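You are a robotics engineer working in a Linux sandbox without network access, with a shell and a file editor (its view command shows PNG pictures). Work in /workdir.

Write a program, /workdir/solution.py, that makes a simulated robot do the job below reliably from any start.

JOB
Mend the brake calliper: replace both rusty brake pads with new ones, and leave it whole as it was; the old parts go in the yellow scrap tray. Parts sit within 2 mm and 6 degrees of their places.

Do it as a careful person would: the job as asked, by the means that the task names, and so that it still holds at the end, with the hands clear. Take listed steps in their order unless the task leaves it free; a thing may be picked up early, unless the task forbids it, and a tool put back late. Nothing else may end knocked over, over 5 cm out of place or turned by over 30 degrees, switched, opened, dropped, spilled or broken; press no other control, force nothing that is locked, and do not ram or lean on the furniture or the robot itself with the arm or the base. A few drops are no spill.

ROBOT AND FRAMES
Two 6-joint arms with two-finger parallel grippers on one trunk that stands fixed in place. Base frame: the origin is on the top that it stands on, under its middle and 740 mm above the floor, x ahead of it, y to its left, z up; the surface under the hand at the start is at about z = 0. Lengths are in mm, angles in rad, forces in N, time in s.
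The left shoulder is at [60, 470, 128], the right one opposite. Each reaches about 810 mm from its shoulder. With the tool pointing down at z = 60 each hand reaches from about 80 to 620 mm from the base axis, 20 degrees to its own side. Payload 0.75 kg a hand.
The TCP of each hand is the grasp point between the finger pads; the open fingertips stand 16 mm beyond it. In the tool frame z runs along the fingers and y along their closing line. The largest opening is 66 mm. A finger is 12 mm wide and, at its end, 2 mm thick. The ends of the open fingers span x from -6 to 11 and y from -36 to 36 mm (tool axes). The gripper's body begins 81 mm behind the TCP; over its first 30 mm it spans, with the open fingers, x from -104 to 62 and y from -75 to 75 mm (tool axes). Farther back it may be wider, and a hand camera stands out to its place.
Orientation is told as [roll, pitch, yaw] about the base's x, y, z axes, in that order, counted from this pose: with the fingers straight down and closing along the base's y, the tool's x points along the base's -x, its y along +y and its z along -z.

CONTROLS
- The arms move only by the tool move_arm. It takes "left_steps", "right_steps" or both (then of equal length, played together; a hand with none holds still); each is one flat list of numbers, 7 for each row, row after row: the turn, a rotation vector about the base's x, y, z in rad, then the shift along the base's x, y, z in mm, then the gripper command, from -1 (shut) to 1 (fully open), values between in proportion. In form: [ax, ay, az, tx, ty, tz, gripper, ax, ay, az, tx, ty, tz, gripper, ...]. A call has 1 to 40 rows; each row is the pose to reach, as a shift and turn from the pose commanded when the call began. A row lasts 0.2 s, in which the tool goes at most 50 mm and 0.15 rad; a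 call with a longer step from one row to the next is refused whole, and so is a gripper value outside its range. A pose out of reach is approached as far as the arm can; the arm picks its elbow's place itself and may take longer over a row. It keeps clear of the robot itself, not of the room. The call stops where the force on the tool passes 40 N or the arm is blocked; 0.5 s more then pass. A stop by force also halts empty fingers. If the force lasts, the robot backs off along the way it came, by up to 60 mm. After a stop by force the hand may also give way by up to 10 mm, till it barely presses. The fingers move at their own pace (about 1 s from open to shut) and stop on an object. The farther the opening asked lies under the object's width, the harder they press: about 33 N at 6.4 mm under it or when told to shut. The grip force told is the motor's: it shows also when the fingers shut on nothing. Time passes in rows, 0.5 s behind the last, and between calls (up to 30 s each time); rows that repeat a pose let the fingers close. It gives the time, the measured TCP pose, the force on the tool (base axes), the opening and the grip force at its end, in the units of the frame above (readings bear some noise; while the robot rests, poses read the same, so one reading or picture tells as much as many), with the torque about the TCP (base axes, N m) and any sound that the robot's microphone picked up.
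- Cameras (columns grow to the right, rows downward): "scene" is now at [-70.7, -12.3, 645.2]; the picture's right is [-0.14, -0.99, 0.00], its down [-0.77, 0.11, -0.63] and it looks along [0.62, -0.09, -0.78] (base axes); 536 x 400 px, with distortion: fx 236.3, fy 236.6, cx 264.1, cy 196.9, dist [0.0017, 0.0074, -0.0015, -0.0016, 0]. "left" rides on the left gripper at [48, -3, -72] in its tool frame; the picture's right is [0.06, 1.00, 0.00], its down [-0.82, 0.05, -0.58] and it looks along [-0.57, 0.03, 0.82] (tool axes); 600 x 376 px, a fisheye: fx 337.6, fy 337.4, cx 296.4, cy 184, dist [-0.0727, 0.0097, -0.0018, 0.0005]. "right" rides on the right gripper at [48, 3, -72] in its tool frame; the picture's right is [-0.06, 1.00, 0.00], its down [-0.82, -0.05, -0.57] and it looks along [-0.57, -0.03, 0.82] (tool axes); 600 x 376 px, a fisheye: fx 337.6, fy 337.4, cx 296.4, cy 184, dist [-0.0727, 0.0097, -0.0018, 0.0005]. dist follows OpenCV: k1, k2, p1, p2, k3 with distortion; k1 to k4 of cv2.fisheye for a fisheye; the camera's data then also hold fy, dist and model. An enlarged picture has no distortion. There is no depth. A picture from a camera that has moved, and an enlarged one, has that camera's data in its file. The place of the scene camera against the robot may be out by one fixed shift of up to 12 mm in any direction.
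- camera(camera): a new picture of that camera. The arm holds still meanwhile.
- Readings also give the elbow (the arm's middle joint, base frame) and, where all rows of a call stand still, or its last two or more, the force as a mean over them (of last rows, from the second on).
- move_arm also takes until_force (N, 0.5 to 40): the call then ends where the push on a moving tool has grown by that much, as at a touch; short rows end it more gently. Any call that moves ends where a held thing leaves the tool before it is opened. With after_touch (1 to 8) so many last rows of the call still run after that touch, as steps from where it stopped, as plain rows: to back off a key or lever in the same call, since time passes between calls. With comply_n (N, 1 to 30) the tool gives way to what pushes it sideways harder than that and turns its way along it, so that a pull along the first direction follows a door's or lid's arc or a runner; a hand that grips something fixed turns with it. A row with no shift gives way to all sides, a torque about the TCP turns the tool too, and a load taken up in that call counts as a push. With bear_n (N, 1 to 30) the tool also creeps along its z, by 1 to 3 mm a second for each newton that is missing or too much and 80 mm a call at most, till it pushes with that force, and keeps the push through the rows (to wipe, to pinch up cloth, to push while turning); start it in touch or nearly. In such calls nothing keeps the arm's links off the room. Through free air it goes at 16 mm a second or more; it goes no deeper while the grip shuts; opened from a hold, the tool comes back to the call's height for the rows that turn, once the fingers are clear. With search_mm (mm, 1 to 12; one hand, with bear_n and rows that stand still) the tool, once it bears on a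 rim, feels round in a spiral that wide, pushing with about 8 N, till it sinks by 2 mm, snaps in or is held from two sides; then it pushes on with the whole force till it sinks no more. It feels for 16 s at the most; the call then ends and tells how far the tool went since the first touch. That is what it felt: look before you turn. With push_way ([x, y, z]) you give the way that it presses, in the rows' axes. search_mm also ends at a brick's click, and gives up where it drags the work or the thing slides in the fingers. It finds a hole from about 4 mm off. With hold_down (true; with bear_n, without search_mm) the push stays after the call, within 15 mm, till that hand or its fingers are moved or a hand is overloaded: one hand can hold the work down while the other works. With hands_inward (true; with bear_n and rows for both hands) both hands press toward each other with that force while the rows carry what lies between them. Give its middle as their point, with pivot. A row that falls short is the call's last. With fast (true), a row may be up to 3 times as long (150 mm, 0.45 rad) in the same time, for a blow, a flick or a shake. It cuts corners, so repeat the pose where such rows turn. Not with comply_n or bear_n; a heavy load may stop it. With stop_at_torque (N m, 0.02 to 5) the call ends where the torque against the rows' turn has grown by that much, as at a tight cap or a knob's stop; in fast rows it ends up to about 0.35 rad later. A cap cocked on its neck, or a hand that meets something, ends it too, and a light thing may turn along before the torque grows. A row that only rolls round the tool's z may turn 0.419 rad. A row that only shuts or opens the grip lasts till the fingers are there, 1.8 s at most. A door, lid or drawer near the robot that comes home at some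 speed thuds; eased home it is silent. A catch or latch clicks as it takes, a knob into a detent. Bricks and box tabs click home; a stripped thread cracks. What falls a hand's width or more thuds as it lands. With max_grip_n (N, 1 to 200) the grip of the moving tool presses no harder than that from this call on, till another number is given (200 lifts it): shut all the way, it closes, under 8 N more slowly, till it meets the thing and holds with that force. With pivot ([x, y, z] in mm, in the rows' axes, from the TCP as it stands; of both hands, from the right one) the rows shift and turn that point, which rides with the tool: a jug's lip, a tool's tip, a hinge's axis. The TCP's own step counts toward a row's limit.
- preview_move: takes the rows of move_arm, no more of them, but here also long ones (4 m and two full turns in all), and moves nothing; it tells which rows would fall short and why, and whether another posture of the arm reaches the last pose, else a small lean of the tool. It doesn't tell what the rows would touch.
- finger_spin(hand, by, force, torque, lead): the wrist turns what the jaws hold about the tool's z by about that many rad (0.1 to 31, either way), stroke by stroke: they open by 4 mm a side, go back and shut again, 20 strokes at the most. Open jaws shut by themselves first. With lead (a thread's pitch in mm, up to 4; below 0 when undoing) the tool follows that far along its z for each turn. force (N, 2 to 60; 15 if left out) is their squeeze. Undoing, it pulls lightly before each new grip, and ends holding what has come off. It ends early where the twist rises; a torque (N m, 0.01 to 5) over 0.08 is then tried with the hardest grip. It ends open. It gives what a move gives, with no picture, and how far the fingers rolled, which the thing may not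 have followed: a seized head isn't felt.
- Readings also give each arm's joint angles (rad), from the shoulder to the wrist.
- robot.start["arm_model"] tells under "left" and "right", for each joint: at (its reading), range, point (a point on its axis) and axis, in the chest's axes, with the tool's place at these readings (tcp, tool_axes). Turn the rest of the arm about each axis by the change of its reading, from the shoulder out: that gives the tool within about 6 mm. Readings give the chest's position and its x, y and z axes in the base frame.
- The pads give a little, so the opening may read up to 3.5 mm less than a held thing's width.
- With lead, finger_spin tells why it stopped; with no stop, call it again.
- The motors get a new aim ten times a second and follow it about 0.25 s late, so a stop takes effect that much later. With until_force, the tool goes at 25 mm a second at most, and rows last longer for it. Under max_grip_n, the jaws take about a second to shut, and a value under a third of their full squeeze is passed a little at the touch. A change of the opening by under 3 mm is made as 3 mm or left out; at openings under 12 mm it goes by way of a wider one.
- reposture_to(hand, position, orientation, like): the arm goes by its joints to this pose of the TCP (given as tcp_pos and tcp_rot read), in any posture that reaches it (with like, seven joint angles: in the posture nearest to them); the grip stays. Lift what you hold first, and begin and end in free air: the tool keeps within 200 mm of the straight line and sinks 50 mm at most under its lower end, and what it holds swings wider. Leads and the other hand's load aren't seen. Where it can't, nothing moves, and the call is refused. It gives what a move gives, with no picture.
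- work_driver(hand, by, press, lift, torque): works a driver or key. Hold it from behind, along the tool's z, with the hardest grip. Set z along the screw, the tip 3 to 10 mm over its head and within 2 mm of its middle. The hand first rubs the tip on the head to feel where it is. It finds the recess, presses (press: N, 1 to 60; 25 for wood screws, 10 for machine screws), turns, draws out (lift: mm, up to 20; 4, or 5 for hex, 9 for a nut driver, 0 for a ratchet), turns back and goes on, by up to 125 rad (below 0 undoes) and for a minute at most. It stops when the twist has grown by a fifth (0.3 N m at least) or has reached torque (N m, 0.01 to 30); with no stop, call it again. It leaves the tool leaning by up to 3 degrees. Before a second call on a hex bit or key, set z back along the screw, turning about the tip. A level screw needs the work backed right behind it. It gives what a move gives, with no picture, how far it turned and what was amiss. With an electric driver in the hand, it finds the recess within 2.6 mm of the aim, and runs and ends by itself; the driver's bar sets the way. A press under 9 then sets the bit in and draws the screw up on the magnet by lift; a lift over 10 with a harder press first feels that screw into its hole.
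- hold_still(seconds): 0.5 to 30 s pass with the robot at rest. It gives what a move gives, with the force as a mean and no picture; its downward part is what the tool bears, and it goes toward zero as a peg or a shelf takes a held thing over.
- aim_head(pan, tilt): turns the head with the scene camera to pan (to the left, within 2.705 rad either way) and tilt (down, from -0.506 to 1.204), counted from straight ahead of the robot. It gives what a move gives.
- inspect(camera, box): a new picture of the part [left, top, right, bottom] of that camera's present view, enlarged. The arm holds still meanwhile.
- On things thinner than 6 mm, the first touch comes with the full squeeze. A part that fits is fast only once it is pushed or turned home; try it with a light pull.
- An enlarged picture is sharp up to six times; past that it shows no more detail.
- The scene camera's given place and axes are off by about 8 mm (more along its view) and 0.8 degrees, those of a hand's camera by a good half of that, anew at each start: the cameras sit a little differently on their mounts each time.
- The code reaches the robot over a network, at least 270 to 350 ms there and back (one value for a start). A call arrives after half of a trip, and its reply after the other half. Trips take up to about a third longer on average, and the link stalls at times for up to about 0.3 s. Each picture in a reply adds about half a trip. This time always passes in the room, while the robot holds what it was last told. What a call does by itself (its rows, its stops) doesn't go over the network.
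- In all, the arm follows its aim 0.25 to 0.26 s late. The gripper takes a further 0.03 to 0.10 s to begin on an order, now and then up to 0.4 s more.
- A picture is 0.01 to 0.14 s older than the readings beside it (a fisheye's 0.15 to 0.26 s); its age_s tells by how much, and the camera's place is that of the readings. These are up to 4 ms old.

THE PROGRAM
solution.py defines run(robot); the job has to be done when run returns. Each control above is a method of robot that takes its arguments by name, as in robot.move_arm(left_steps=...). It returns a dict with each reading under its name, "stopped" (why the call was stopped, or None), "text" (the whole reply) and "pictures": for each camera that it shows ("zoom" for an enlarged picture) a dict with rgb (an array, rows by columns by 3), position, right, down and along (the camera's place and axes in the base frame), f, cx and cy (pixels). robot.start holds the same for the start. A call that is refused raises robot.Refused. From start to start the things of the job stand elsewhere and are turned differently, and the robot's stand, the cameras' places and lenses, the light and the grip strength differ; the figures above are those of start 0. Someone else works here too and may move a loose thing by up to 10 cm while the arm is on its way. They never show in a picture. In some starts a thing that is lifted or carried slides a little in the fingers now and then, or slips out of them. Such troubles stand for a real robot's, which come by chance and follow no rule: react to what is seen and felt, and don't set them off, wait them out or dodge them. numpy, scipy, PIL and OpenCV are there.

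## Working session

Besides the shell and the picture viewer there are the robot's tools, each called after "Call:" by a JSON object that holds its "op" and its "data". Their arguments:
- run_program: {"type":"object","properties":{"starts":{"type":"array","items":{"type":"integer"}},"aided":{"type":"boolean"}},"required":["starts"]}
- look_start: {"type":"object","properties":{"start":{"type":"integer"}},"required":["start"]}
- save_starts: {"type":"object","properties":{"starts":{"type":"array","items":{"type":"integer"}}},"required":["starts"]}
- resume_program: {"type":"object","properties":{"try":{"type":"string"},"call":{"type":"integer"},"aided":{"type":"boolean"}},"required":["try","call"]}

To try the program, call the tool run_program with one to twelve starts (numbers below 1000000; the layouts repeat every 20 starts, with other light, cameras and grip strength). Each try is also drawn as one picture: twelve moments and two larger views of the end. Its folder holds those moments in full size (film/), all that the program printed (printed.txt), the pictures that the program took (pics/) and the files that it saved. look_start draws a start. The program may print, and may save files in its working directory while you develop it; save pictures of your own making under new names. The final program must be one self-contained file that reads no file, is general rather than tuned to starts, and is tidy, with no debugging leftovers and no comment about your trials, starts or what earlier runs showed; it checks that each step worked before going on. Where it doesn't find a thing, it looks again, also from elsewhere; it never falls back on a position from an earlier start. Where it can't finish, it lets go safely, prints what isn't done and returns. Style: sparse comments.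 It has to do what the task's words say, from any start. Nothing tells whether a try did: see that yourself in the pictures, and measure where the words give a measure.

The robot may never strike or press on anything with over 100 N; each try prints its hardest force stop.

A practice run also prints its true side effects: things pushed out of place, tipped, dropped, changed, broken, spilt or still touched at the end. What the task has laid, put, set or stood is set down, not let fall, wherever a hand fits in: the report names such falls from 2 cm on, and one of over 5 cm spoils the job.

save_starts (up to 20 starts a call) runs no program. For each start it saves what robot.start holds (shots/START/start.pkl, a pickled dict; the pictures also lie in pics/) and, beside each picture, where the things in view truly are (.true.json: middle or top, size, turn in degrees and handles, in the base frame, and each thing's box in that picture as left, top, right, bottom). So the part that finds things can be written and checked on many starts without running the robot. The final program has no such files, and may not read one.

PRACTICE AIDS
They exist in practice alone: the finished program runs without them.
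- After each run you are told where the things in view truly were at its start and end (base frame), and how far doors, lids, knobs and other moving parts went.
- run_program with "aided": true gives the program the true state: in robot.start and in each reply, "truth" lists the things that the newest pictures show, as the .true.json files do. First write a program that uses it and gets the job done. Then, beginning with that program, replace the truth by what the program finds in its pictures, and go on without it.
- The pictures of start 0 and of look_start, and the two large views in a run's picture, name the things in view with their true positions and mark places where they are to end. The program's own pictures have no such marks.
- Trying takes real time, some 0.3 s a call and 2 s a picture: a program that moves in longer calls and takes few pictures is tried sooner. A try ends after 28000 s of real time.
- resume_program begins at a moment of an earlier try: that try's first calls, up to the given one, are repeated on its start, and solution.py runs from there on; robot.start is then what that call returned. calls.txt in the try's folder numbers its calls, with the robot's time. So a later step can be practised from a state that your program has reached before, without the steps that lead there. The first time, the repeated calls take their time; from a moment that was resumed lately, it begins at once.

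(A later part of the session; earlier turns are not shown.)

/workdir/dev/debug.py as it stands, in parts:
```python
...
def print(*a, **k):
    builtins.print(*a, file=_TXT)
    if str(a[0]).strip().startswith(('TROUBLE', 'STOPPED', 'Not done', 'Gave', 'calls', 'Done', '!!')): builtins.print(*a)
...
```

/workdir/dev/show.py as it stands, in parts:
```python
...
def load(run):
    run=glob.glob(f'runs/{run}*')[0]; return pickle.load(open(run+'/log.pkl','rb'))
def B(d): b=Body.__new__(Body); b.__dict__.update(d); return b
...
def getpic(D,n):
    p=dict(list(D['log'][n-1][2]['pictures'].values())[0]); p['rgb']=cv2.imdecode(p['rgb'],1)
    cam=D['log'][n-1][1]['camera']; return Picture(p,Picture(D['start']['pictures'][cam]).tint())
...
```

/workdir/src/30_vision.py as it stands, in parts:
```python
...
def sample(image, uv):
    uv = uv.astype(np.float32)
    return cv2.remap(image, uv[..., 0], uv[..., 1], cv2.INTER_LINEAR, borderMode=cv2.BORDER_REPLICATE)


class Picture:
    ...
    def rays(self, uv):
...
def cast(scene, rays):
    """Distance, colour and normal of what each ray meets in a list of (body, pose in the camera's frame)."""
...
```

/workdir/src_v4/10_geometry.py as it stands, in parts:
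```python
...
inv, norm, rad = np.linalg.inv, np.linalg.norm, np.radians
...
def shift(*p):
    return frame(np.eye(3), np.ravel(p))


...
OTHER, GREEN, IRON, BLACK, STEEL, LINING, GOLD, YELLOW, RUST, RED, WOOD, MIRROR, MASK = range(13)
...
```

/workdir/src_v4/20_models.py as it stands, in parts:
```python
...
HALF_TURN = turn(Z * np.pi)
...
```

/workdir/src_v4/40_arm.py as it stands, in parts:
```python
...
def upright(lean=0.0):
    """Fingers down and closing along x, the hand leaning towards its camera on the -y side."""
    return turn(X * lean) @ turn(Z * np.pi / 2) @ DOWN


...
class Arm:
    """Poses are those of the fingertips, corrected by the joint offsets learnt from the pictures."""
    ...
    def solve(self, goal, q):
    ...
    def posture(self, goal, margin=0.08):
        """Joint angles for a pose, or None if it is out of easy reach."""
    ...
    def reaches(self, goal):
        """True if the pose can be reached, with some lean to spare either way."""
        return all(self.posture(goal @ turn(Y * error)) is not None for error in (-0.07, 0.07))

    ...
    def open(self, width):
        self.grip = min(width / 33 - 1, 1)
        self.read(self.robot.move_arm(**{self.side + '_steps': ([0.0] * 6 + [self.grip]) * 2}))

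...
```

```bash
cd /workdir && awk '/^== scrap/{f=1} f' runs/026_start69/log.txt | grep -v push | head -60 | cut -c1-200
```

```text
== scrap 73
 77 l calliper True 0.40 0.61 tip [  2.9   4.7 120.9] F [ 2.3 -2.9 -2.3] w 33.0
   77 rusty pad 0.72 at [-0.1 10.5 40.2] [  0.2  -2.  179.9]
 82 l calliper True 0.59 0.59 tip [ 0.1  8.2 98.1] F [ 0.3 -3.  -3.3] w 33.0
   82 rusty pad 0.77 at [-0.2 10.5 40.2] [  0.3  -2.  179.9]
 89 l calliper True 0.54 0.54 tip [-0.7  7.7 76.4] F [ 1.6 -3.6 -2.7] w 33.0
   89 rusty pad 0.85 at [-0.2 10.5 40.3] [  0.4  -2.  179.8]
 91 l calliper True 0.53 0.53 tip [-0.8  7.3 76.9] F [ 2.5 -3.9  0.2] w 19.6
   91 rusty pad 0.84 at [-0.5 10.5 40.4] [  0.6  -2.1 179.9] in hand [ -0.5  -9.3 -35.4] [-11.2  -0.2  -0.1]
 99 l calliper True 0.57 0.57 tip [  0.7   5.7 133.8] F [ 3.8 -6.   0.9] w 19.6
   99 rusty pad 0.83 at [ 1.1  8.5 97.1] [  0.1  -1.6 179.8] in hand [ -0.4  -9.1 -35.7] [-11.1  -0.    0. ]
 101 l scrap tray False 0.63 tip [ -0.6  41.4 155. ] F [ 3.8 -4.1  1.3] w 19.6
 103 spot scrap tray True [224.4 290.7   0. ] [  -0.    -0.  -179.7] [0.97, 0.1, 0.97, 0.09]
== lay 103
 105 l scrap tray True 0.75 tip [  2.8 -25.2 110.3] F [ 0.7 -1.7  1.8] w 19.6
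   105 rusty pad 0.81 at [ 2.4 -9.  76.7] [28.6  0.1  0.7] in hand [ -0.   -8.7 -36.3] [-10.6  -0.1   0.2]
 107 l scrap tray True 0.61 tip [  2.2 -20.5  53.9] F [ 0.7 -0.7  2.3] w 19.6
   TROUBLE 107 the rusty pad is not where it was 0.15 0.14 0.02 0.18 0.05 0.24 0.25 0.09 0.11 0.12 0.17 0.04
== recover 107
== scrap 110
 112 l scrap tray True 0.76 tip [  0.4 -44.5 154. ] F [-1.8  3.4 -3.3] w 19.6
== lay 112
 114 l scrap tray True 1.00 tip [ -0.5 -21.2 106.5] F [ 0.2 -0.4  1.7] w 19.6
   114 rusty pad 0.74 at [-0.8 -4.6 73.2] [28.9 -0.3  0.5] in hand [ -0.4  -8.6 -36.2] [-10.8  -0.1   0.1]
 116 l scrap tray True 0.95 tip [  0.7 -21.4  52.7] F [ 2.3 -0.3  2.8] w 19.6
   TROUBLE 116 the rusty pad is not where it was 0.14 0.15 0.03 0.18 0.12 0.19 0.16 0.08 0.11 0.12 0.16 0.09
== recover 116
== scrap 119
 121 l scrap tray True 0.96 tip [  0.4 -44.4 151.1] F [-2.6  3.9 -3.6] w 19.6
== lay 121
 123 l scrap tray True 0.77 tip [  1.4 -23.5 106.1] F [ 0.7 -0.3  2.9] w 19.6
   123 rusty pad 0.74 at [ 0.6 -8.2 71.9] [28.  -0.3  1.5] in hand [ -0.8  -9.6 -36.2] [-10.9  -0.2   0.1]
 125 l scrap tray True 0.97 tip [  2.9 -21.5  53.6] F [ 0.4 -1.6  3. ] w 19.6
   TROUBLE 125 the rusty pad is not where it was 0.14 0.17 0.20 0.21 0.19 0.12 0.12 0.10 0.14 0.14 0.15 0.14
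== recover 125
== scrap 128
 130 l scrap tray True 0.98 tip [  0.2 -40.  148. ] F [-3.5  3.7 -4.3] w 19.6
== lay 130
 132 l scrap tray True 0.74 tip [ -0.6 -21.5 107.7] F [ 0.6 -1.3  2.8] w 19.6
   132 rusty pad 0.80 at [-0.7 -5.7 74.2] [28.2 -0.3  0.3] in hand [  0.1  -8.8 -36. ] [-10.8  -0.4   0.2]
 134 l scrap tray True 0.98 tip [  2.2 -21.1  52.8] F [ 0.4 -1.3  2.6] w 19.6
   TROUBLE 134 the rusty pad is not where it was 0.08 0.16 0.22 0.17 0.17 0.20 0.12 0.05 0.18 0.11 0.18 0.08
== recover 134
== scrap 137
 139 l scrap tray True 0.99 tip [ -0.5 -43.8 149.1] F [-3.   3.5 -3.2] w 19.6
== lay 139
 141 l scrap tray True 1.00 tip [ -0.9 -22.1 107.9] F [ 0.2 -1.2  2.4] w 19.6
   141 rusty pad 0.78 at [-1.4 -6.1 74.3] [28.9 -0.5  0.7] in hand [ -0.6  -9.1 -36.1] [-10.9  -0.3   0.1]
 143 l scrap tray True 0.85 tip [  2.5 -21.4  54.3] F [0.6 0.3 2.7] w 19.6
   TROUBLE 143 the rusty pad is not where it was 0.19 0.15 0.02 0.20 0.17 0.31 0.24 0.12 0.13 0.08 0.17 0.13
== recover 143
== scrap 146
 148 l scrap tray True 0.98 tip [  0.4 -45.2 148.3] F [-2.8  3.3 -4.8] w 19.6
== lay 148
 150 l scrap tray True 1.00 tip [  0.4 -21.6 107.9] F [ 0.9 -2.2  2.1] w 19.6
   150 rusty pad 0.79 at [ 0.1 -5.2 74.6] [28.8 -0.6  0.5] in hand [ -0.4  -8.7 -36.1] [-10.9  -0.3   0. ]
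 152 l scrap tray True 0.97 tip [  2.8 -20.9  52.6] F [ 1.2 -1.3  2.2] w 19.6
   TROUBLE 152 the rusty pad is not where it was 0.17 0.13 0.02 0.20 0.16 0.25 0.24 0.10 0.16 0.11 0.18 0.12
== recover 152
== scrap 155
```

```bash
cd /workdir && awk '/^== fit_pin/{f=1} f' runs/026_start63/log.txt | head -50 | cut -c1-200;  awk '/^== remove_pin/{f=1} /^== scrap/{f=0} f' runs/026_start63/log.txt | tail -14 | cut -c1-200
```

```text
== fit_pin 255
 258 r pin rest True 0.30 0.84 tip [ -2.5 -19.5  61.6] F [-1.7  1.5  3.1] w 24.8
   259 pad pin 0.90 0.91 0.91 at [-3.7 -8.3 18.5] [ -2.2 -29.3  -0.9]
 262 r pin rest True 0.88 tip [ -4.3 -19.2  37.1] F [1.6 1.  3.9] w 24.8
   263 pad pin 0.94 0.94 0.94 at [-3.2 -8.7 19.2] [ -2.8 -29.8  -0.7]
   TROUBLE 264 the right hand met something 
== recover 264
== fit_pin 267
 269 r pin rest True 0.85 tip [ -3.5 -19.8  66.5] F [0.  1.7 2.4] w 24.8
   270 pad pin 0.92 0.92 0.92 at [-3.7 -8.4 18.9] [ -3.  -29.4  -0.6]
 272 r pin rest True 0.89 tip [ -3.2 -19.5  39.3] F [2.3 0.3 3.7] w 24.8
   273 pad pin 0.94 0.94 0.95 at [-3.  -8.6 19.3] [ -3.2 -29.5  -0.5]
   TROUBLE 275 the right hand met something 
== recover 275
== fit_pin 278
 280 r pin rest True 0.83 tip [ -3.6 -18.9  69.2] F [-2.1  1.5  2.4] w 24.8
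   281 pad pin 0.95 0.95 0.95 at [-3.6 -8.  18.7] [ -3.4 -29.2  -0.5]
 283 r pin rest True 0.49 0.88 tip [ -4.4 -19.4  37.4] F [0.9 0.  3.8] w 24.8
   284 pad pin 0.93 0.93 0.93 at [-2.9 -8.6 19.5] [ -3.5 -29.5  -0.4]
   TROUBLE 286 the right hand met something 
== recover 286
== fit_pin 289
 291 r pin rest True 0.84 tip [ -2.7 -19.8  70.7] F [ 1.4 -0.1  3.6] w 24.8
   292 pad pin 0.92 0.93 0.93 at [-3.5 -8.1 19. ] [ -3.7 -29.1  -0.4]
 296 r pin rest True 0.47 0.85 tip [ -2.8 -20.2  37.5] F [ 1.3 -4.6 -1.4] w 24.8
   297 pad pin 0.93 0.92 0.94 at [-3.1 -8.6 19.8] [ -3.8 -29.4  -0.3]
 299 r pin rest True 0.89 tip [ -3.8 -18.3  39.2] F [ 1.1 -0.5 -2.4] w 24.8
   300 pad pin 0.93 0.92 0.93 at [-3.  -8.9 20. ] [ -3.9 -29.4  -0.3]
   TROUBLE 303 the right hand met something 
== recover 303
== fit_pin 306
 308 r pin rest True 0.84 tip [ -3.7 -20.6  69.1] F [1.8 1.3 1.8] w 24.8
   309 pad pin 0.95 0.95 0.95 at [-3.6 -8.  19.4] [ -3.8 -29.3  -0.3]
 311 r pin rest True 0.48 0.83 tip [ -4.2 -19.1  38.1] F [-1.4  1.   4. ] w 24.8
   312 pad pin 0.95 0.95 0.94 at [-2.9 -8.6 19.9] [ -3.9 -29.6  -0.2]
   TROUBLE 313 the right hand met something 
== recover 313
== fit_pin 316
 318 r pin rest True 0.84 tip [ -2.7 -19.3  69.3] F [0.3 0.9 3. ] w 24.8
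   319 pad pin 0.91 0.91 0.92 at [-3.6 -8.3 19.3] [ -4.  -29.   -0.2]
 321 r pin rest True 0.47 0.84 tip [ -4.  -19.9  38.3] F [1.7 0.7 3.9] w 24.8
   322 pad pin 0.95 0.94 0.95 at [-2.8 -8.7 20. ] [ -4.2 -29.4  -0.2]
 324 r pin rest True 0.89 tip [ -2.3 -19.1  38.7] F [-1.7 -1.8 -1.9] w 24.8
   325 pad pin 0.96 0.96 0.96 at [-2.9 -8.9 20.1] [ -4.1 -29.5  -0.2]
   TROUBLE 327 the right hand met something 
== recover 327
== fit_pin 330
 332 r pin rest True 0.83 tip [ -2.2 -19.4  69.2] F [2.1 0.6 2.9] w 24.8
   333 pad pin 0.93 0.93 0.93 at [-3.6 -8.3 19.5] [ -4.1 -29.2  -0.2]
 335 r pin rest True 0.48 0.85 tip [ -4.4 -20.   38.8] F [0.2 0.6 3.1] w 24.8
   50 pad pin 0.91 0.73 0.94 at [ -0.3 -84.   78.7] [-3.   2.7 -0.1] in hand [-0.4  9.4  0.3] [-13.    1.8  -0.2]
 52 r pin rest True 0.70 tip [ 0.1 -3.9 89.9] F [1.8 0.7 3.4] w 10.8
   53 pad pin 0.96 0.95 0.97 at [ 0.4  7.9 88.7] [-0.1 -6.8 -0.8] in hand [-0.1 11.3 -3.6] [-11.9   1.2   0.1]
 55 r pin rest True 0.88 tip [ -2.1 -23.   48.6] F [-0.1  0.4  2.8] w 10.8
   56 pad pin 0.93 0.92 0.92 at [ -1.6 -11.6  48. ] [-1.2 -5.6 -0. ] in hand [ 0.4 11.1 -2.7] [-12.    1.4  -0.1]
 58 r pin rest True 0.90 tip [ -1.1 -27.6  29.8] F [-2.   0.4  4.1] w 10.8
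   59 pad pin 0.96 0.96 0.96 at [ -0.7 -15.7  28.7] [-1.1 -5.6 -0. ] in hand [ 0.3 11.5 -3.4] [-11.9   1.6  -0.2]
 63 r pin rest True 0.80 tip [ -0.9 -25.2  23.9] F [-1.3 -0.6 -5.5] w 10.8
   64 pad pin 0.97 0.97 0.97 at [ -1.  -13.3  23.9] [-0.1 -6.   0.1] in hand [-0.  11.6 -2.4] [-11.7   1.3  -0. ]
     65 push [-0. -0. -0.] went [ 0.1  2.7 -2.1] err [-0.8  1.3  0.9] F [-2.5 -0.3  6.1] w 10.8
     66 push [-0.  -0.  -0.7] went [-0.   0.7 -0.2] err [-1.1  2.5  2.8] F [-1.7 -0.9 13.1] w 10.8
     67 push [0. 0. 0.] went [ 0.   0.2 -0. ] err [ 0.   0.2 -0. ] F [-0.8 -0.7  4.2] w 10.8
 70 r pin rest True 0.49 0.78 tip [ -0.7 -17.9  51.4] F [-0.2 -0.6 -4.9] w 22.8
   71 pad pin 0.93 0.93 0.92 at [-3.8 -9.1 19.4] [ -2.3 -30.1  -0.8]
```

```bash
cd /workdir && cat dev/show.py dev/log.py; python3 dev/show.py 026_start69 3 0.8 105,107,107r,114,116,116r
```

```text
"""show.py run cols scale call[,call...]  (suffix r = raw)"""
from S import *
def load(run):
    run=glob.glob(f'runs/{run}*')[0]; return pickle.load(open(run+'/log.pkl','rb'))
def B(d): b=Body.__new__(Body); b.__dict__.update(d); return b
np.set_printoptions(legacy="1.25")
def getpic(D,n):
    p=dict(list(D['log'][n-1][2]['pictures'].values())[0]); p['rgb']=cv2.imdecode(p['rgb'],1)
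    cam=D['log'][n-1][1]['camera']; return Picture(p,Picture(D['start']['pictures'][cam]).tint())
if __name__=='__main__':
    D=load(sys.argv[1]); ims=[]
    for a in sys.argv[4].split(','):
        n=int(a.rstrip('r')); pic=getpic(D,n); im=(255*(pic.rgb/255.)**0.8).astype(np.uint8)
        fs=[f for f in D['fits'] if f[0]==n]; best={}
        for f in fs:
            k=(f[1],id(f[2]),round(f[3][0,3]/12) if f[1]=='measure' else 0)
            if k not in best or f[5][1]>best[k][5][1]: best[k]=f
        if not a.endswith('r'):
          for k,f in enumerate(best.values()):
            T=f[5][0];P=outline(B(f[2]),T,[(B(o),U) for o,U in f[4]],600)[0]
            for u,v in pic.project(apply(T,P)): cv2.circle(im,(int(u*8),int(v*8)),6,[(0,255,255),(255,0,255),(0,255,0),(255,255,0)][k%4],-1,cv2.LINE_AA,3)
        s=float(sys.argv[3]); im=cv2.resize(im,None,fx=s,fy=s,interpolation=cv2.INTER_AREA); cv2.putText(im,a,(3,14),0,0.5,(255,255,255)); ims.append(im)
    tile(ims,int(sys.argv[2]))
"""log.py run a b: moves and readings"""
import sys,pickle,glob,numpy as np
np.set_printoptions(linewidth=200,suppress=True,precision=1)
D=pickle.load(open(glob.glob(f'runs/{sys.argv[1]}*')[0]+'/log.pkl','rb'))
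for n in range(int(sys.argv[2]),int(sys.argv[3])+1):
    name,k,r=D['log'][n-1]
    if name=='move_arm':
        s='left' if 'left_steps' in k else 'right'
        rows=np.reshape(k[s+'_steps'],(-1,7))
        print(n,s[0],len(rows),'cmd',rows[-1,3:6],np.degrees(rows[-1,:3]),round(rows[-1,6],2),'tcp',r[s+'_tcp_pos'],'F',r[s+'_wrist_force'],'M',r[s+'_moment'],'w',r[s+'_grip_width'],'t',r['time'],r.get('heard',''),r['stopped'] or '')
    else: print(n,name,{a:b for a,b in k.items()},r.get('heard',''))
```

View /tmp/m.png

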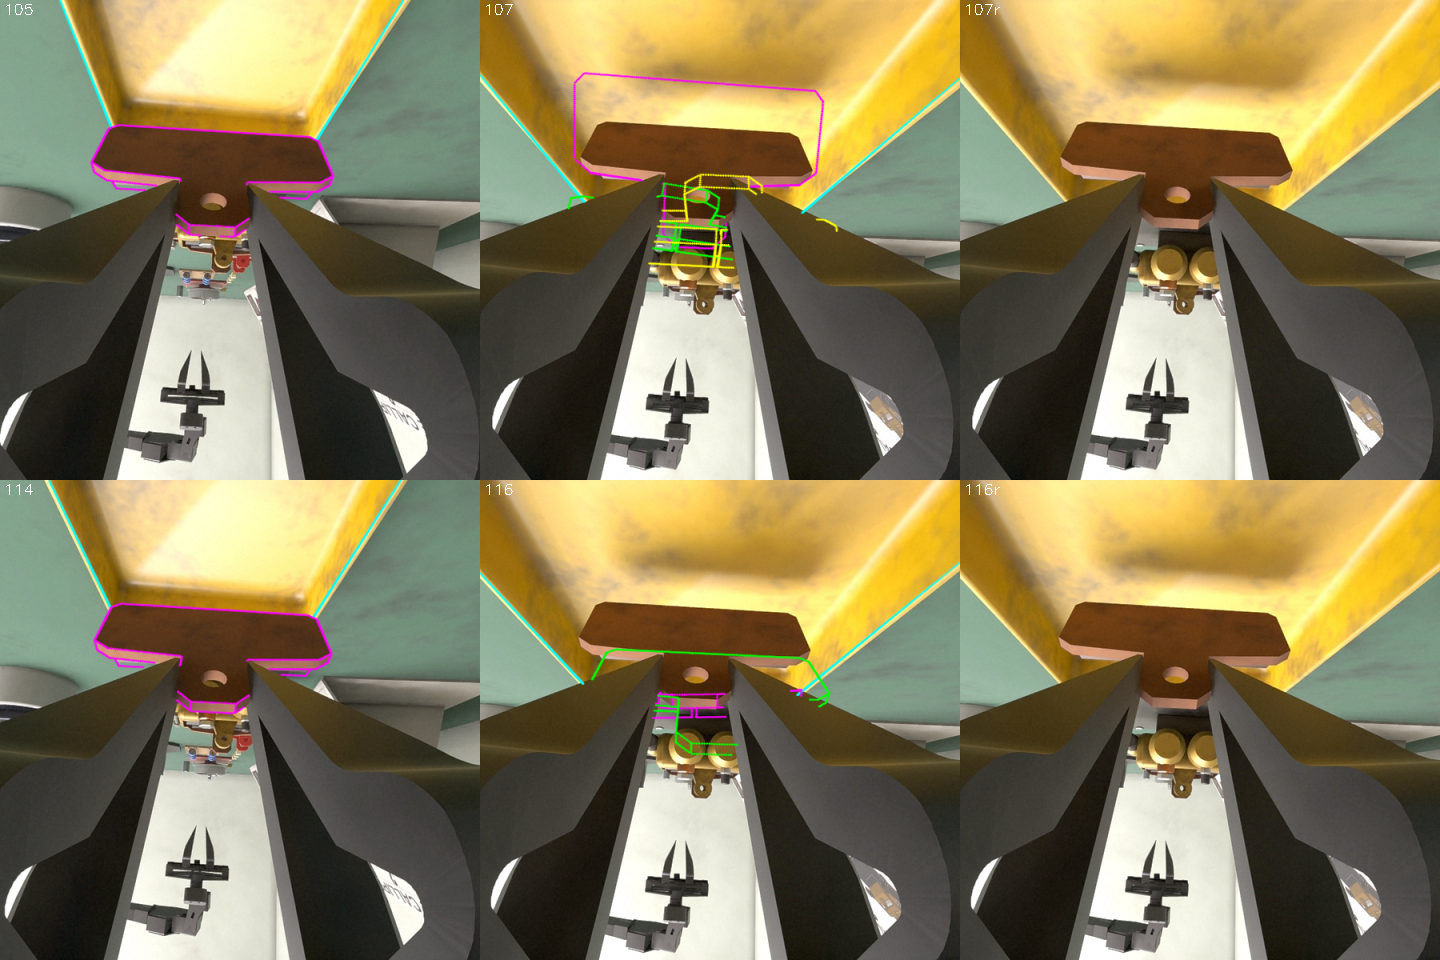

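```bash
cd /workdir && cat dev/S.py; cat > /tmp/t.py <<'EOF'
import sys; sys.path.insert(0,'dev')
from show import *
np.set_printoptions(precision=2,suppress=True,linewidth=200)
for run,ns in (('026_start69',(99,105,107,116)),('026_start67',(115,)),('026_start74',(107,))):
    D=load(run)
    for n in ns:
        pic=getpic(D,n); fs=[f for f in D['fits'] if f[0]==n and f[1]=='measure']
        f=fs[0]; body=B(f[2]); T=f[3]; others=[(B(o),U) for o,U in f[4]]
        g=np.stack(np.meshgrid(*np.linspace((0,0),pic.size-1,120).T),-1).reshape(-1,2)
        far,c,nn=cast([(body,T),*others],pic.rays(g))
        F=sample(pic.features,g[None])[0]
        k=c==RUST
        print(run,n,[round(x[5][1],2) for x in fs[:3]],np.percentile(F[k],[20,50,80],axis=0).T.tolist().__repr__()[:0],np.percentile(F[k],[20,50,80],axis=0).T.ravel())
EOF
python3 /tmp/t.py; diff <(sed -n '/def lay/,/part.lose/p' src_v2/60_job.py) <(sed -n '/def lay(/,/part.lose/p' src/60_job.py); sed -n '/def scrap/,/def fit_pad/p' src_v2/60_job.py
```

```text
import glob,pickle,json,sys,time
for _f in sorted(glob.glob('/workdir/src/*.py')): exec(compile(open(_f).read(),_f,'exec'))
np.set_printoptions(linewidth=200,suppress=True,precision=2)
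def loadpic(run,n,kind='zoom'):
    j=json.load(open(f'runs/{run}/pics/{n:03d}_{kind}.json'))
    p={k:(np.array(v,float) if isinstance(v,list) else v) for k,v in j.items()}
    p['rgb']=cv2.imread(f'runs/{run}/pics/{n:03d}_{kind}.png')[...,::-1].copy()
    return p
def draw(pic,scene,scale=1,bodies=None,gamma=1):
    im=cv2.resize((255*(pic.rgb/255.)**gamma).astype(np.uint8),None,fx=scale,fy=scale,interpolation=cv2.INTER_CUBIC)
    for k,(b,T) in enumerate(scene):
        if bodies is not None and k not in bodies: continue
        P=outline(b,T,scene[:k]+scene[k+1:],2500)[0]
        for u,v in (pic.project(apply(T,P))+0.5)*scale-0.5:
            if 0<=u<im.shape[1]-1 and 0<=v<im.shape[0]-1: im[int(round(v)),int(round(u))]=[(0,255,255),(255,0,255),(255,255,0),(0,255,0)][k%4]
    return im
def tile(ims,cols,out='/tmp/m.png'):
    h=max(i.shape[0] for i in ims);w=max(i.shape[1] for i in ims)
    W=np.zeros((h*((len(ims)+cols-1)//cols),w*cols,3),np.uint8)
    for k,i in enumerate(ims): W[(k//cols)*h:(k//cols)*h+i.shape[0],(k%cols)*w:(k%cols)*w+i.shape[1]]=i
    cv2.imwrite(out,W[...,::-1])
def tcp(r,h): return frame(Rotation.from_euler('xyz',r[h+'_tcp_rot']).as_matrix()@np.diag([-1.,1,-1]),r[h+'_tcp_pos'])
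026_start69 99 [0.83]  [0.34 0.37 0.39 0.27 0.32 0.34 4.04 4.11 4.2 ]
026_start69 105 [0.81]  [0.4  0.45 0.47 0.45 0.53 0.58 3.7  3.79 3.93]
026_start69 107 [0.19, 0.15, 0.15]  [0.5  0.55 0.57 0.69 0.8  0.87 3.75 3.83 3.92]
026_start69 116 [0.19, 0.15, 0.14]  [0.37 0.56 0.58 0.49 0.8  0.88 3.75 3.83 4.08]
026_start67 115 [0.29, 0.29, 0.17]  [0.46 0.55 0.57 0.65 0.76 0.83 3.76 3.84 4.07]
026_start74 107 [0.29, 0.29, 0.19]  [0.5  0.54 0.56 0.62 0.72 0.79 3.63 3.7  3.77]
0a1,16
>     def lay(self, arm, part, fixture, spot):
>         """Set the held part down on spot(), as flat as the hand's lean allows."""
>         def goal(height, hold):
>             T = spot() @ hold @ part.at
>             toppled, lowest = T[:2, 3] + 25 * unit(T[:2, 2]), apply(T, part.body.points)[:, 2].min()
>             return shift(spot()[:3, 3] - np.r_[toppled, lowest - height]) @ spot() @ hold
>         holds = [hold for hold in leaning(10, 20, 30, 40, 0, -10) if apply(goal(0, hold), CAMERA_CORNER)[2] > 35]
>         holds = reachable(arm, [raised(spot(), height) for height in (10, 50)], holds)
>         # A pad topples more readily onto its back than onto its lining.
>         hold = min(holds, key=lambda hold: apply(goal(0, hold) @ part.at, part.body.middle - 12 * Y)[2])
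>         self.fly(arm, goal(70, hold))
>         self.line_up(arm, lambda: goal(70, hold), fixture, part, within=8)
>         self.line_up(arm, lambda: goal(15, hold), fixture, part, within=3, speed=15)
>         arm.press(lambda: goal(0 if fixture else -10, hold), -Z, 2, step=4)
>         self.release(arm, part, fixture, 50)
>         part.lose()
    def scrap(self, pad):
        arm, tray = self.left, self.tray
        if pad.on is tray:
            return
        self.find(tray)
        if pad.on is self.calliper:
            self.lift_pad(arm, pad, 56)
            self.observe(arm, self.calliper, pad)
        facing = pad.pose[:3, 1]

        def leaning(height, tilt):
            return level(tray.pose, [0, 0, 5.5 + height], 0, facing) @ shift(0, -10, 0) @ turn(X * tilt)

        def goal(height, tilt):
            return leaning(height, tilt) @ inv(pad.at)
        tilt = next((t for t in (0.35, 0.2) if arm.reaches(goal(0, t))), 0.05)
        self.fly(arm, goal(70, 0))
        self.line_up(arm, lambda: goal(70, 0), tray, pad, within=8)
        self.line_up(arm, lambda: goal(15, tilt), tray, pad, within=3, speed=15)
        arm.press(lambda: goal(0, tilt), -Z, 2, step=4)
        self.release(arm, pad, tray, 50)
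        pad.put(tray, leaning(0, np.pi / 2))

    def seated(self, pad, seat):
        error = offset(seat @ shift(0, 0, 25), inv(self.calliper.pose) @ pad.pose @ shift(0, 0, 25))
        return norm(error[:3]) < 2 and norm(error[3:]) < rad(5)

    def fit_pad(self, seat):
```

```bash
cd /workdir && for r in runs/026*; do echo $r; awk '/^== lay/{n=0;f=1;next} /^== (scrap|fit_pad|recover)/{f=0} f' $r/log.txt | grep -E "rusty pad|push|tray" | sed -E 's/ +/ /g; s/in hand/ih/; s/ w [0-9.]+$//' | awk '/make_out/{print "   ",$0; next} /rusty pad/{printf "%s ", $0; if(++k%2==0) print ""}' | cut -c1-220 | head -8; done
```

```text
runs/026_start60
 104 rusty pad 0.88 at [ 6. -10.5 75. ] [19.1 0.1 -0.9] ih [ 0.3 -7.7 -34.4] [-10.5 0.1 0. ]  109 rusty pad 0.87 at [ 0.8 -8.3 17.9] [19.1 -0.2 -0. ] ih [ 0.6 -7.7 -33.6] [-10.7 -0. -0.1] 
     117 make_out left rusty pad [225.1 149.3 0. ] True [223.7 143.7 1.7] [ 2.1 111.6 140.3] scrap tray [0.53, 0.7]
 144 rusty pad 0.74 at [ 0.8 5. 76.4] [ 0.2 36.6 175.9] ih [ 0.2 -8.9 -36.9] [ 0.1 -22.2 -178.5]  147 rusty pad 0.72 at [ 1.4 3.6 16.5] [ 0. -37.9 -175.4] ih [ 0.2 -9. -37.4] [ 0.1 -22.7 -178.4] 
     155 make_out left rusty pad [221.2 126.2 0. ] True [221.6 135.5 8.1] [88.6 -0.8 -0.8] scrap tray [0.72, 0.9]
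runs/026_start62
 101 rusty pad 0.80 at [-12.3 13.8 69.9] [ -0.3 -41. -173.2] ih [ -0.3 -9.9 -36.2] [-12.5 -0.2 0.1]  103 rusty pad 0.80 at [-1.4 7.2 70.6] [ -1.2 -41.7 -173.8] ih [ -1.3 -9.8 -36.1] [-12.7 -0. -0. ] 
 105 rusty pad 0.28 0.56 0.55 0.55 0.18 0.22 0.15 0.24 0.09 0.18 0.15 0.07 at [-3.3 5.9 21.2] [ 1.5 43.5 174.5] ih [ -0.3 -10.4 -35.8] [-12.3 -0.4 0.1]      114 make_out left rusty pad [272. 253.7 0. ] True [276.9 244.3 
 144 rusty pad 0.66 at [-0.4 -3.6 76.5] [19.5 -0.3 -0.4] ih [ -0.8 -4.2 -37.4] [ -0. 14.8 179.1] 
 149 rusty pad 0.63 at [-0.3 -4.6 18.2] [19.6 0.2 -0.2] ih [ -0.3 -4. -36.5] [ 0.2 14.5 179.2]      157 make_out left rusty pad [274.9 231.5 0. ] True [274.8 233.7 5.5] [89.9 -0.8 -0.3] scrap tray [0.59, 0.59]
runs/026_start63
 101 rusty pad 0.80 at [ 1.5 -11.3 74.9] [ 6.3 -0.2 0.3] ih [ -0.5 -9.8 -35.2] [-13.4 -0.1 0.4]  105 rusty pad 0.79 at [ 1.7 -4.4 15.8] [ 6.2 -0.4 0.1] ih [ -0.5 -9.7 -35.1] [-13.3 -0.1 0.3] 
     113 make_out left rusty pad [131.4 143.6 0. ] True [130.5 140.9 15.3] [ 0.4 -125.5 129. ] scrap tray [0.72, 0.72]
 144 rusty pad 0.64 at [-1.3 5.9 74.1] [ -0.2 31.9 176.6] ih [ -0.2 -3.7 -37. ] [ -0.1 16.1 179.1]  146 rusty pad 0.14 0.49 0.49 0.49 0.49 0.53 0.11 0.36 0.19 0.16 0.17 0.20 at [ 0.7 1.8 17.9] [ -0. 32.2 176.6] ih [ -0.4
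     153 make_out left rusty pad [132.1 134.6 0. ] True [129.8 139.9 12.5] [89.6 1.4 1.2] scrap tray [0.63, 0.63]
runs/026_start65
 121 rusty pad 0.77 at [-1.5 7.7 72.5] [ 0.5 -10.3 -179.6] ih [ -1.1 -11. -36.7] [-13.4 -0.1 0.4]  126 rusty pad 0.79 at [-2.7 5.7 18.9] [ -0.4 -9.8 -179.3] ih [ -0.8 -10.6 -36.1] [-13.4 -0. 0.6] 
     135 make_out left rusty pad [171.6 154.9 0. ] True [170.3 150.2 11.7] [ 1.4 -127.2 127.3] scrap tray [0.8, 0.8]
 169 rusty pad 0.54 0.56 0.56 0.56 0.56 0.35 0.16 0.58 0.19 0.12 0.16 0.21 at [-1.9 -0.8 75.4] [20.7 -0.3 -0.5] ih [ -1. -4.6 -37.3] [ 0.1 -16.4 -179.1]  174 rusty pad 0.38 0.50 0.50 0.50 0.13 0.52 0.07 0.43 0.13 0.15 0.
     181 make_out left rusty pad [171.8 140.1 0. ] True [173.4 145.4 17. ] [102.2 0.5 -0.4] scrap tray [0.53, 0.54]
runs/026_start67
 113 rusty pad 0.86 at [-3.5 11.7 72.4] [ -0.2 -42.9 -173.3] ih [ -1.1 -9.3 -36.3] [-11.2 0.2 0.5]  TROUBLE 115 the rusty pad is not where it was 0.17 0.19 0.02 0.20 0.12 0.29 0.10 0.17 0.13 0.23 0.05 0.23 
 122 rusty pad 0.92 at [-1.3 4.4 75.4] [ 0.3 -43.8 -173.3] ih [ -0.4 -8.4 -37. ] [-11. 0.2 0.6]  TROUBLE 124 the rusty pad is not where it was 0.17 0.17 0.05 0.20 0.14 0.20 0.06 0.18 0.09 0.24 0.11 0.20 
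 131 rusty pad 0.91 at [-0.5 6.1 73.7] [ 0.4 -44.3 -173.9] ih [ -0.4 -8.2 -36.6] [-10.9 0.1 0.6]  TROUBLE 133 the rusty pad is not where it was 0.18 0.21 0.03 0.19 0.04 0.14 0.11 0.18 0.13 0.20 0.12 0.17 
 140 rusty pad 0.91 at [-0.6 5.3 72.6] [ -0.8 -44. -174. ] ih [ -0.9 -8.2 -36.6] [-11.1 0.2 0.5]  142 rusty pad 0.19 0.33 0.04 0.20 0.13 0.15 0.22 0.12 0.13 0.19 0.11 0.17 at [-2.1 14.2 17.9] [ -0.2 -44.6 -174.2] ih [ -0
 TROUBLE 145 the rusty pad is not where it was 0.16 0.30 0.30 0.18 0.14 0.25 0.11 0.28 0.11 0.27 0.09 0.19  152 rusty pad 0.93 at [-0.4 4. 74.1] [ -0.1 -43.7 -174.1] ih [ -0.4 -8.3 -36.6] [-11.2 0. 0.5] 
 TROUBLE 154 the rusty pad is not where it was 0.17 0.18 0.04 0.17 0.13 0.20 0.07 0.17 0.14 0.20 0.05 0.20  161 rusty pad 0.89 at [-0.6 3.3 69.9] [ -0.2 -43.4 -174.2] ih [ -0.5 -8.3 -36.6] [-11.2 0. 0.4] 
 TROUBLE 163 the rusty pad is not where it was 0.18 0.18 0.05 0.19 0.14 0.17 0.10 0.19 0.13 0.22 0.04 0.22  170 rusty pad 0.92 at [ 0.1 3.3 75.7] [ 0.2 -43.9 -174.1] ih [ -0.5 -8.3 -36.8] [-11.1 0.1 0.5] 
 172 rusty pad 0.21 0.37 0.37 0.23 0.06 0.24 0.16 0.32 0.14 0.19 0.14 0.18 at [-2.3 10.3 21.2] [ -0.3 -45.1 -174. ] ih [ -0.6 -9.3 -36.6] [-11.1 -0.1 0.3]  175 rusty pad 0.20 0.35 0.04 0.18 0.14 0.24 0.13 0.22 0.14 0.25 
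runs/026_start69
 105 rusty pad 0.81 at [ 2.4 -9. 76.7] [28.6 0.1 0.7] ih [ -0. -8.7 -36.3] [-10.6 -0.1 0.2]  TROUBLE 107 the rusty pad is not where it was 0.15 0.14 0.02 0.18 0.05 0.24 0.25 0.09 0.11 0.12 0.17 0.04 
 114 rusty pad 0.74 at [-0.8 -4.6 73.2] [28.9 -0.3 0.5] ih [ -0.4 -8.6 -36.2] [-10.8 -0.1 0.1]  TROUBLE 116 the rusty pad is not where it was 0.14 0.15 0.03 0.18 0.12 0.19 0.16 0.08 0.11 0.12 0.16 0.09 
 123 rusty pad 0.74 at [ 0.6 -8.2 71.9] [28. -0.3 1.5] ih [ -0.8 -9.6 -36.2] [-10.9 -0.2 0.1]  TROUBLE 125 the rusty pad is not where it was 0.14 0.17 0.20 0.21 0.19 0.12 0.12 0.10 0.14 0.14 0.15 0.14 
 132 rusty pad 0.80 at [-0.7 -5.7 74.2] [28.2 -0.3 0.3] ih [ 0.1 -8.8 -36. ] [-10.8 -0.4 0.2]  TROUBLE 134 the rusty pad is not where it was 0.08 0.16 0.22 0.17 0.17 0.20 0.12 0.05 0.18 0.11 0.18 0.08 
 141 rusty pad 0.78 at [-1.4 -6.1 74.3] [28.9 -0.5 0.7] ih [ -0.6 -9.1 -36.1] [-10.9 -0.3 0.1]  TROUBLE 143 the rusty pad is not where it was 0.19 0.15 0.02 0.20 0.17 0.31 0.24 0.12 0.13 0.08 0.17 0.13 
 150 rusty pad 0.79 at [ 0.1 -5.2 74.6] [28.8 -0.6 0.5] ih [ -0.4 -8.7 -36.1] [-10.9 -0.3 0. ]  TROUBLE 152 the rusty pad is not where it was 0.17 0.13 0.02 0.20 0.16 0.25 0.24 0.10 0.16 0.11 0.18 0.12 
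 159 rusty pad 0.82 at [-0.2 -6.7 73.8] [28.4 -0.6 1.2] ih [ -0.2 -8.5 -36. ] [-10.8 -0.3 0.1]  TROUBLE 161 the rusty pad is not where it was 0.19 0.16 0.02 0.19 0.14 0.16 0.20 0.10 0.13 0.12 0.16 0.09 
 168 rusty pad 0.77 at [ 0.5 -5.8 74.4] [28.1 -0.6 0.5] ih [ -0.3 -9. -36.2] [-10.9 -0.4 0. ]  TROUBLE 170 the rusty pad is not where it was 0.15 0.16 0.21 0.19 0.19 0.21 0.13 0.09 0.13 0.08 0.16 0.06 
runs/026_start70
 110 rusty pad 0.85 at [-0.3 5.9 78.1] [ -0.4 14.6 179.2] ih [ -0.5 -7.2 -35.9] [-11. -0.2 0.3]  114 rusty pad 0.85 at [-2.2 12. 18.2] [ -0.5 -14.3 -178.8] ih [ -0.5 -6.2 -35.1] [-10.8 -0.1 0.4] 
 116 rusty pad 0.83 at [-1.5 8.5 17.5] [ -0.6 -14.6 -178.8] ih [ -0.2 -6.6 -35.4] [-11. -0.2 0.3]      125 make_out left rusty pad [176.2 145.6 0. ] True [178.3 139.5 16.1] [ 0.1 -125.8 128.6] scrap tray [0.9, 0.9]
 157 rusty pad 0.60 at [-0.6 -3.9 70.8] [18. 0.5 -0.7] ih [ -0. -4. -37.7] [ 0.5 -11.6 -179.5] 
 161 rusty pad 0.16 0.53 0.53 0.53 0.15 0.57 0.11 0.47 0.17 0.17 0.15 0.23 at [-0.5 -4. 17.8] [17.6 0.2 0.3] ih [ -0.3 -3.9 -36.9] [ 0.2 -11.6 -179.6]      170 make_out left rusty pad [178.7 139. 0. ] False None [0.44, 0
     173 make_out right rusty pad [178.7 139. 0. ] True [183. 143. 10.] [ -0.9 126.8 -126.6] scrap tray [0.88, 0.88]
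runs/026_start72
 109 rusty pad 0.84 at [-6.5 12.9 69.6] [ -0.4 -14.8 -178.1] ih [ -0.8 -20.8 -32.7] [-29.6 -0.2 0.4]  113 rusty pad 0.84 at [-0.7 8.1 18.4] [ -0.6 -16. -178.9] ih [ -0.5 -20.6 -31.9] [-29.6 -0.2 0.2] 
     122 make_out left rusty pad [325.8 145.8 0. ] True [327.2 128.6 14.9] [ -2. -124.1 128.8] scrap tray [0.87, 0.87]
 151 rusty pad 0.74 at [-3.2 -2.5 72.8] [32. -0.5 0.4] ih [ -0.7 -14. -36.1] [ -0.1 -35.2 -176. ]  155 rusty pad 0.18 0.57 0.57 0.57 0.11 0.11 0.29 0.49 0.28 0.34 0.12 0.22 at [-2.6 -2.2 18.7] [33. -0. 0.6] ih [ -0.3 -14
     163 make_out left rusty pad [326.3 124.8 0. ] True [329.2 150.5 7.3] [68.2 -1.5 -0.9] scrap tray [0.58, 0.59]
runs/026_start73
 112 rusty pad 0.78 at [ 1.6 -8.7 74.6] [27.6 -1.1 0.2] ih [ -0.2 -10.3 -36. ] [-12.1 -0.5 0.7]  115 rusty pad 0.27 0.14 0.46 0.19 0.12 0.34 0.19 0.13 0.17 0.15 0.16 0.14 at [ 1.8 -5.8 17.8] [27.8 -0.8 0.1] ih [ 0.7 -10.
     123 make_out left rusty pad [220.2 205.6 0. ] True [219.6 197.6 0.5] [ 1.9 112.5 140.2] scrap tray [0.54, 0.7]
 151 rusty pad 0.62 at [ 1.3 2.1 74.1] [ -0. 27.7 177.1] ih [ -0.3 -3.5 -36.5] [ -0.4 12.5 179.5]  155 rusty pad 0.69 at [ 1.4 2.2 17.5] [ 0.3 -28.7 -177.6] ih [ -0.2 -2.6 -35.7] [ -0. 12. 179.6] 
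     164 make_out left rusty pad [222.2 185.2 0. ] True [218.7 191.2 3.4] [89.6 -0.4 -0.4] scrap tray [0.68, 0.68]
runs/026_start74
 105 rusty pad 0.82 at [ 4.4 -0.4 75.8] [28.1 0.2 1.2] ih [ -0.3 -8.5 -35.8] [-11.4 -0.1 0.4]  TROUBLE 107 the rusty pad is not where it was 0.19 0.29 0.29 0.14 0.13 0.11 0.20 0.10 0.13 0.11 0.13 0.04 
 114 rusty pad 0.80 at [ 0.3 -5.8 74.4] [28.4 -0.4 0.7] ih [ -0.4 -8.4 -35.7] [-11.2 -0.2 0.4]  TROUBLE 116 the rusty pad is not where it was 0.21 0.28 0.29 0.16 0.14 0.10 0.15 0.10 0.13 0.07 0.13 0.04 
 123 rusty pad 0.79 at [ 0.1 -5.3 75.4] [28.1 -0. 0.7] ih [ -0.4 -8.3 -35.8] [-11.4 -0.1 0.3]  TROUBLE 125 the rusty pad is not where it was 0.20 0.08 0.27 0.15 0.13 0.09 0.16 0.11 0.12 0.08 0.13 0.03 
 132 rusty pad 0.77 at [-0.2 -6.2 73.7] [28.3 -0.3 0.7] ih [ -0.7 -8.9 -35.7] [-11.5 -0.1 0.3]  134 rusty pad 0.24 0.34 0.34 0.15 0.15 0.11 0.15 0.13 0.13 0.08 0.13 0.02 at [ 1.1 -5.8 19.9] [28.5 -0.2 0.3] ih [ -0.6 -9.6
     144 make_out left rusty pad [221.2 313. 0. ] True [222. 306.4 2.6] [ 0. 127.6 126.6] scrap tray [0.59, 0.77]
 179 rusty pad 0.65 at [ 0.7 2.6 75. ] [ 0.5 30.1 176.9] ih [ -0.3 -3.3 -37.4] [ 0. 14.4 179.3]  181 rusty pad 0.62 0.57 0.04 0.57 0.03 0.15 0.10 0.54 0.15 0.19 0.16 0.22 at [ 1. 3.4 17.9] [ 0.2 30.4 177.1] ih [ -1. -2.5
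     189 make_out left rusty pad [220.3 292.9 0. ] True [219.9 296.6 0.7] [89.4 -0.4 -0.1] scrap tray [0.6, 0.6]
runs/026_start76
 110 rusty pad 0.76 at [-1.5 11.5 72.5] [ -0.2 -13.2 -179.1] ih [ -0.1 -10.4 -37.4] [-11. -0.1 0.5]  114 rusty pad 0.80 at [-1.2 7.1 17.1] [ 0.5 13.5 179.4] ih [ 0. -9.5 -36.5] [-11.1 -0.1 0.5] 
     122 make_out left rusty pad [127.2 144.6 0. ] True [126.5 142.1 12.9] [ -2.3 126. -127.6] scrap tray [0.79, 0.79]
 150 rusty pad 0.63 at [-0.7 -5.6 75.7] [18.4 0.1 -0.1] ih [ 0.1 -3.5 -37.4] [ 0.2 -13.1 -179.5]  152 rusty pad 0.11 0.54 0.54 0.54 0.09 0.60 0.09 0.48 0.21 0.19 0.14 0.18 at [-0.8 -3.4 17.4] [18.6 -0. 0. ] ih [ -0.1 -3.
     159 make_out left rusty pad [127.1 132.6 0. ] True [126.1 137.9 13.3] [102.3 1.1 -0.4] scrap tray [0.59, 0.6]
runs/026_start78
 105 rusty pad 0.78 at [-1. -6.5 76.3] [7.2 0.1 0.3] ih [ -1.1 -11.5 -36.2] [-12.8 -0.2 0.4]  107 rusty pad 0.77 at [ 2.1 -8.4 20.3] [ 7.5 -0.2 0.3] ih [ -0.6 -11.3 -35.8] [-12.7 -0.4 0.4] 
     116 make_out left rusty pad [168. 144.4 0. ] True [169.2 139.8 15.4] [ -2.1 126. -127.7] scrap tray [0.83, 0.83]
 149 rusty pad 0.67 at [ 1.5 3.3 81.1] [ -0.4 30.9 176.9] ih [ -0.9 -6. -37.6] [ -0.5 15.7 179.3]  151 rusty pad 0.16 0.52 0.52 0.52 0.16 0.54 0.10 0.45 0.13 0.19 0.15 0.22 at [-1. 3.8 18.5] [ -0.3 -31.8 -177.1] ih [ -0.
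     160 make_out left rusty pad [169.3 134.2 0. ] True [169.2 157.6 7.8] [67.4 0.9 1.1] scrap tray [0.56, 0.56]
```

```bash
cd /workdir && cat > /tmp/t.py <<'EOF'
import sys; sys.path.insert(0,'dev')
from S import *
class R: pass
r=R(); r.start=pickle.load(open('shots/0/start.pkl','rb'))
Arm.calibrate=lambda s,p:True
a=Arm(r,'left'); print(a.limits.T)
for c in [(145,-70),(195,-70),(245,-70),(345,-70),(245,-20),(295,30),(245,80),(345,30)]:
  for dy in (-40,0,40):
    p=(c[0]-20,c[1]+220+dy,42)
    print(c,dy,[l for l in range(-50,60,5) if all(a.reaches(shift(p[0],p[1],p[2]+h)@HALF_TURN@upright(rad(l))) for h in (0,50))])
for l in (20,30,40): print(l,a.solve(shift(125,150,42)@HALF_TURN@upright(rad(l)),a.posture(shift(125,150,42)@HALF_TURN@upright(rad(10)))))
EOF
python3 /tmp/t.py
```

```text
[[-3.05 -1.82  0.03 -3.05 -1.83 -3.05]
 [ 3.05  1.22  3.11  3.05  2.2   3.05]]
(145, -70) -40 [-40, -35, -30, -25, -20, -15, -10, -5, 0, 5, 10, 15, 20, 25]
(145, -70) 0 [-50, -45, -40, -35, -30, -25, -20, -15, -10, -5, 0, 5, 10, 15, 20, 25]
(145, -70) 40 [-50, -45, -40, -35, -30, -25, -20, -15, -10, -5, 0, 5, 10, 15, 20, 25]
(195, -70) -40 [-40, -35, -30, -25, -20, -15, -10, -5, 0, 5, 10, 15, 20, 25, 30]
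(195, -70) 0 [-50, -45, -40, -35, -30, -25, -20, -15, -10, -5, 0, 5, 10, 15, 20, 25, 30, 35]
(195, -70) 40 [-50, -45, -40, -35, -30, -25, -20, -15, -10, -5, 0, 5, 10, 15, 20, 25, 30, 35, 40]
(245, -70) -40 [-40, -35, -30, -25, -20, -15, -10, -5, 0, 5, 10, 15, 20, 25, 30, 35, 40]
(245, -70) 0 [-45, -40, -35, -30, -25, -20, -15, -10, -5, 0, 5, 10, 15, 20, 25, 30, 35, 40]
(245, -70) 40 [-50, -45, -40, -35, -30, -25, -20, -15, -10, -5, 0, 5, 10, 15, 20, 25, 30, 35, 40]
(345, -70) -40 [-35, -30, -25, -20, -15, -10, -5, 0, 5, 10, 15, 20, 25, 30, 35, 40, 45]
(345, -70) 0 [-45, -40, -35, -30, -25, -20, -15, -10, -5, 0, 5, 10, 15, 20, 25, 30, 35, 40, 45]
(345, -70) 40 [-50, -45, -40, -35, -30, -25, -20, -15, -10, -5, 0, 5, 10, 15, 20, 25, 30, 35, 40, 45, 50]
(245, -20) -40 [-50, -45, -40, -35, -30, -25, -20, -15, -10, -5, 0, 5, 10, 15, 20, 25, 30, 35, 40]
(245, -20) 0 [-50, -45, -40, -35, -30, -25, -20, -15, -10, -5, 0, 5, 10, 15, 20, 25, 30, 35, 40]
(245, -20) 40 [-50, -45, -40, -35, -30, -25, -20, -15, -10, -5, 0, 5, 10, 15, 20, 25, 30, 35, 40, 45, 50]
(295, 30) -40 [-50, -45, -40, -35, -30, -25, -20, -15, -10, -5, 0, 5, 10, 15, 20, 25, 30, 35, 40, 45, 50]
(295, 30) 0 [-50, -45, -40, -35, -30, -25, -20, -15, -10, -5, 0, 5, 10, 15, 20, 25, 30, 35, 40, 45, 50, 55]
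(295, 30) 40 [-50, -45, -40, -35, -30, -25, -20, -15, -10, -5, 0, 5, 10, 15, 20, 25, 30, 35, 40, 45, 50, 55]
(245, 80) -40 [-50, -45, -40, -35, -30, -25, -20, -15, -10, -5, 0, 5, 10, 15, 20, 25, 30, 35, 40, 45, 50, 55]
(245, 80) 0 [-50, -45, -40, -35, -30, -25, -20, -15, -10, -5, 0, 5, 10, 15, 20, 25, 30, 35, 40, 45, 50, 55]
(245, 80) 40 [-50, -45, -40, -35, -30, -25, -20, -15, -10, -5, 0, 5, 10, 15, 20, 25, 30, 35, 40, 45, 50, 55]
(345, 30) -40 [-50, -45, -40, -35, -30, -25, -20, -15, -10, -5, 0, 5, 10, 15, 20, 25, 30, 35, 40, 45, 50, 55]
(345, 30) 0 [-50, -45, -40, -35, -30, -25, -20, -15, -10, -5, 0, 5, 10, 15, 20, 25, 30, 35, 40, 45, 50, 55]
(345, 30) 40 [-50, -45, -40, -35, -30, -25, -20, -15, -10, -5, 0, 5, 10, 15, 20, 25, 30, 35, 40, 45, 50, 55]
20 [ 1.32 -0.12  2.36  0.16  0.57 -0.38]
30 [ 1.28 -0.18  2.5   0.43  0.35 -0.67]
40 [ 1.23 -0.21  2.62  1.31  0.22 -1.57]
```

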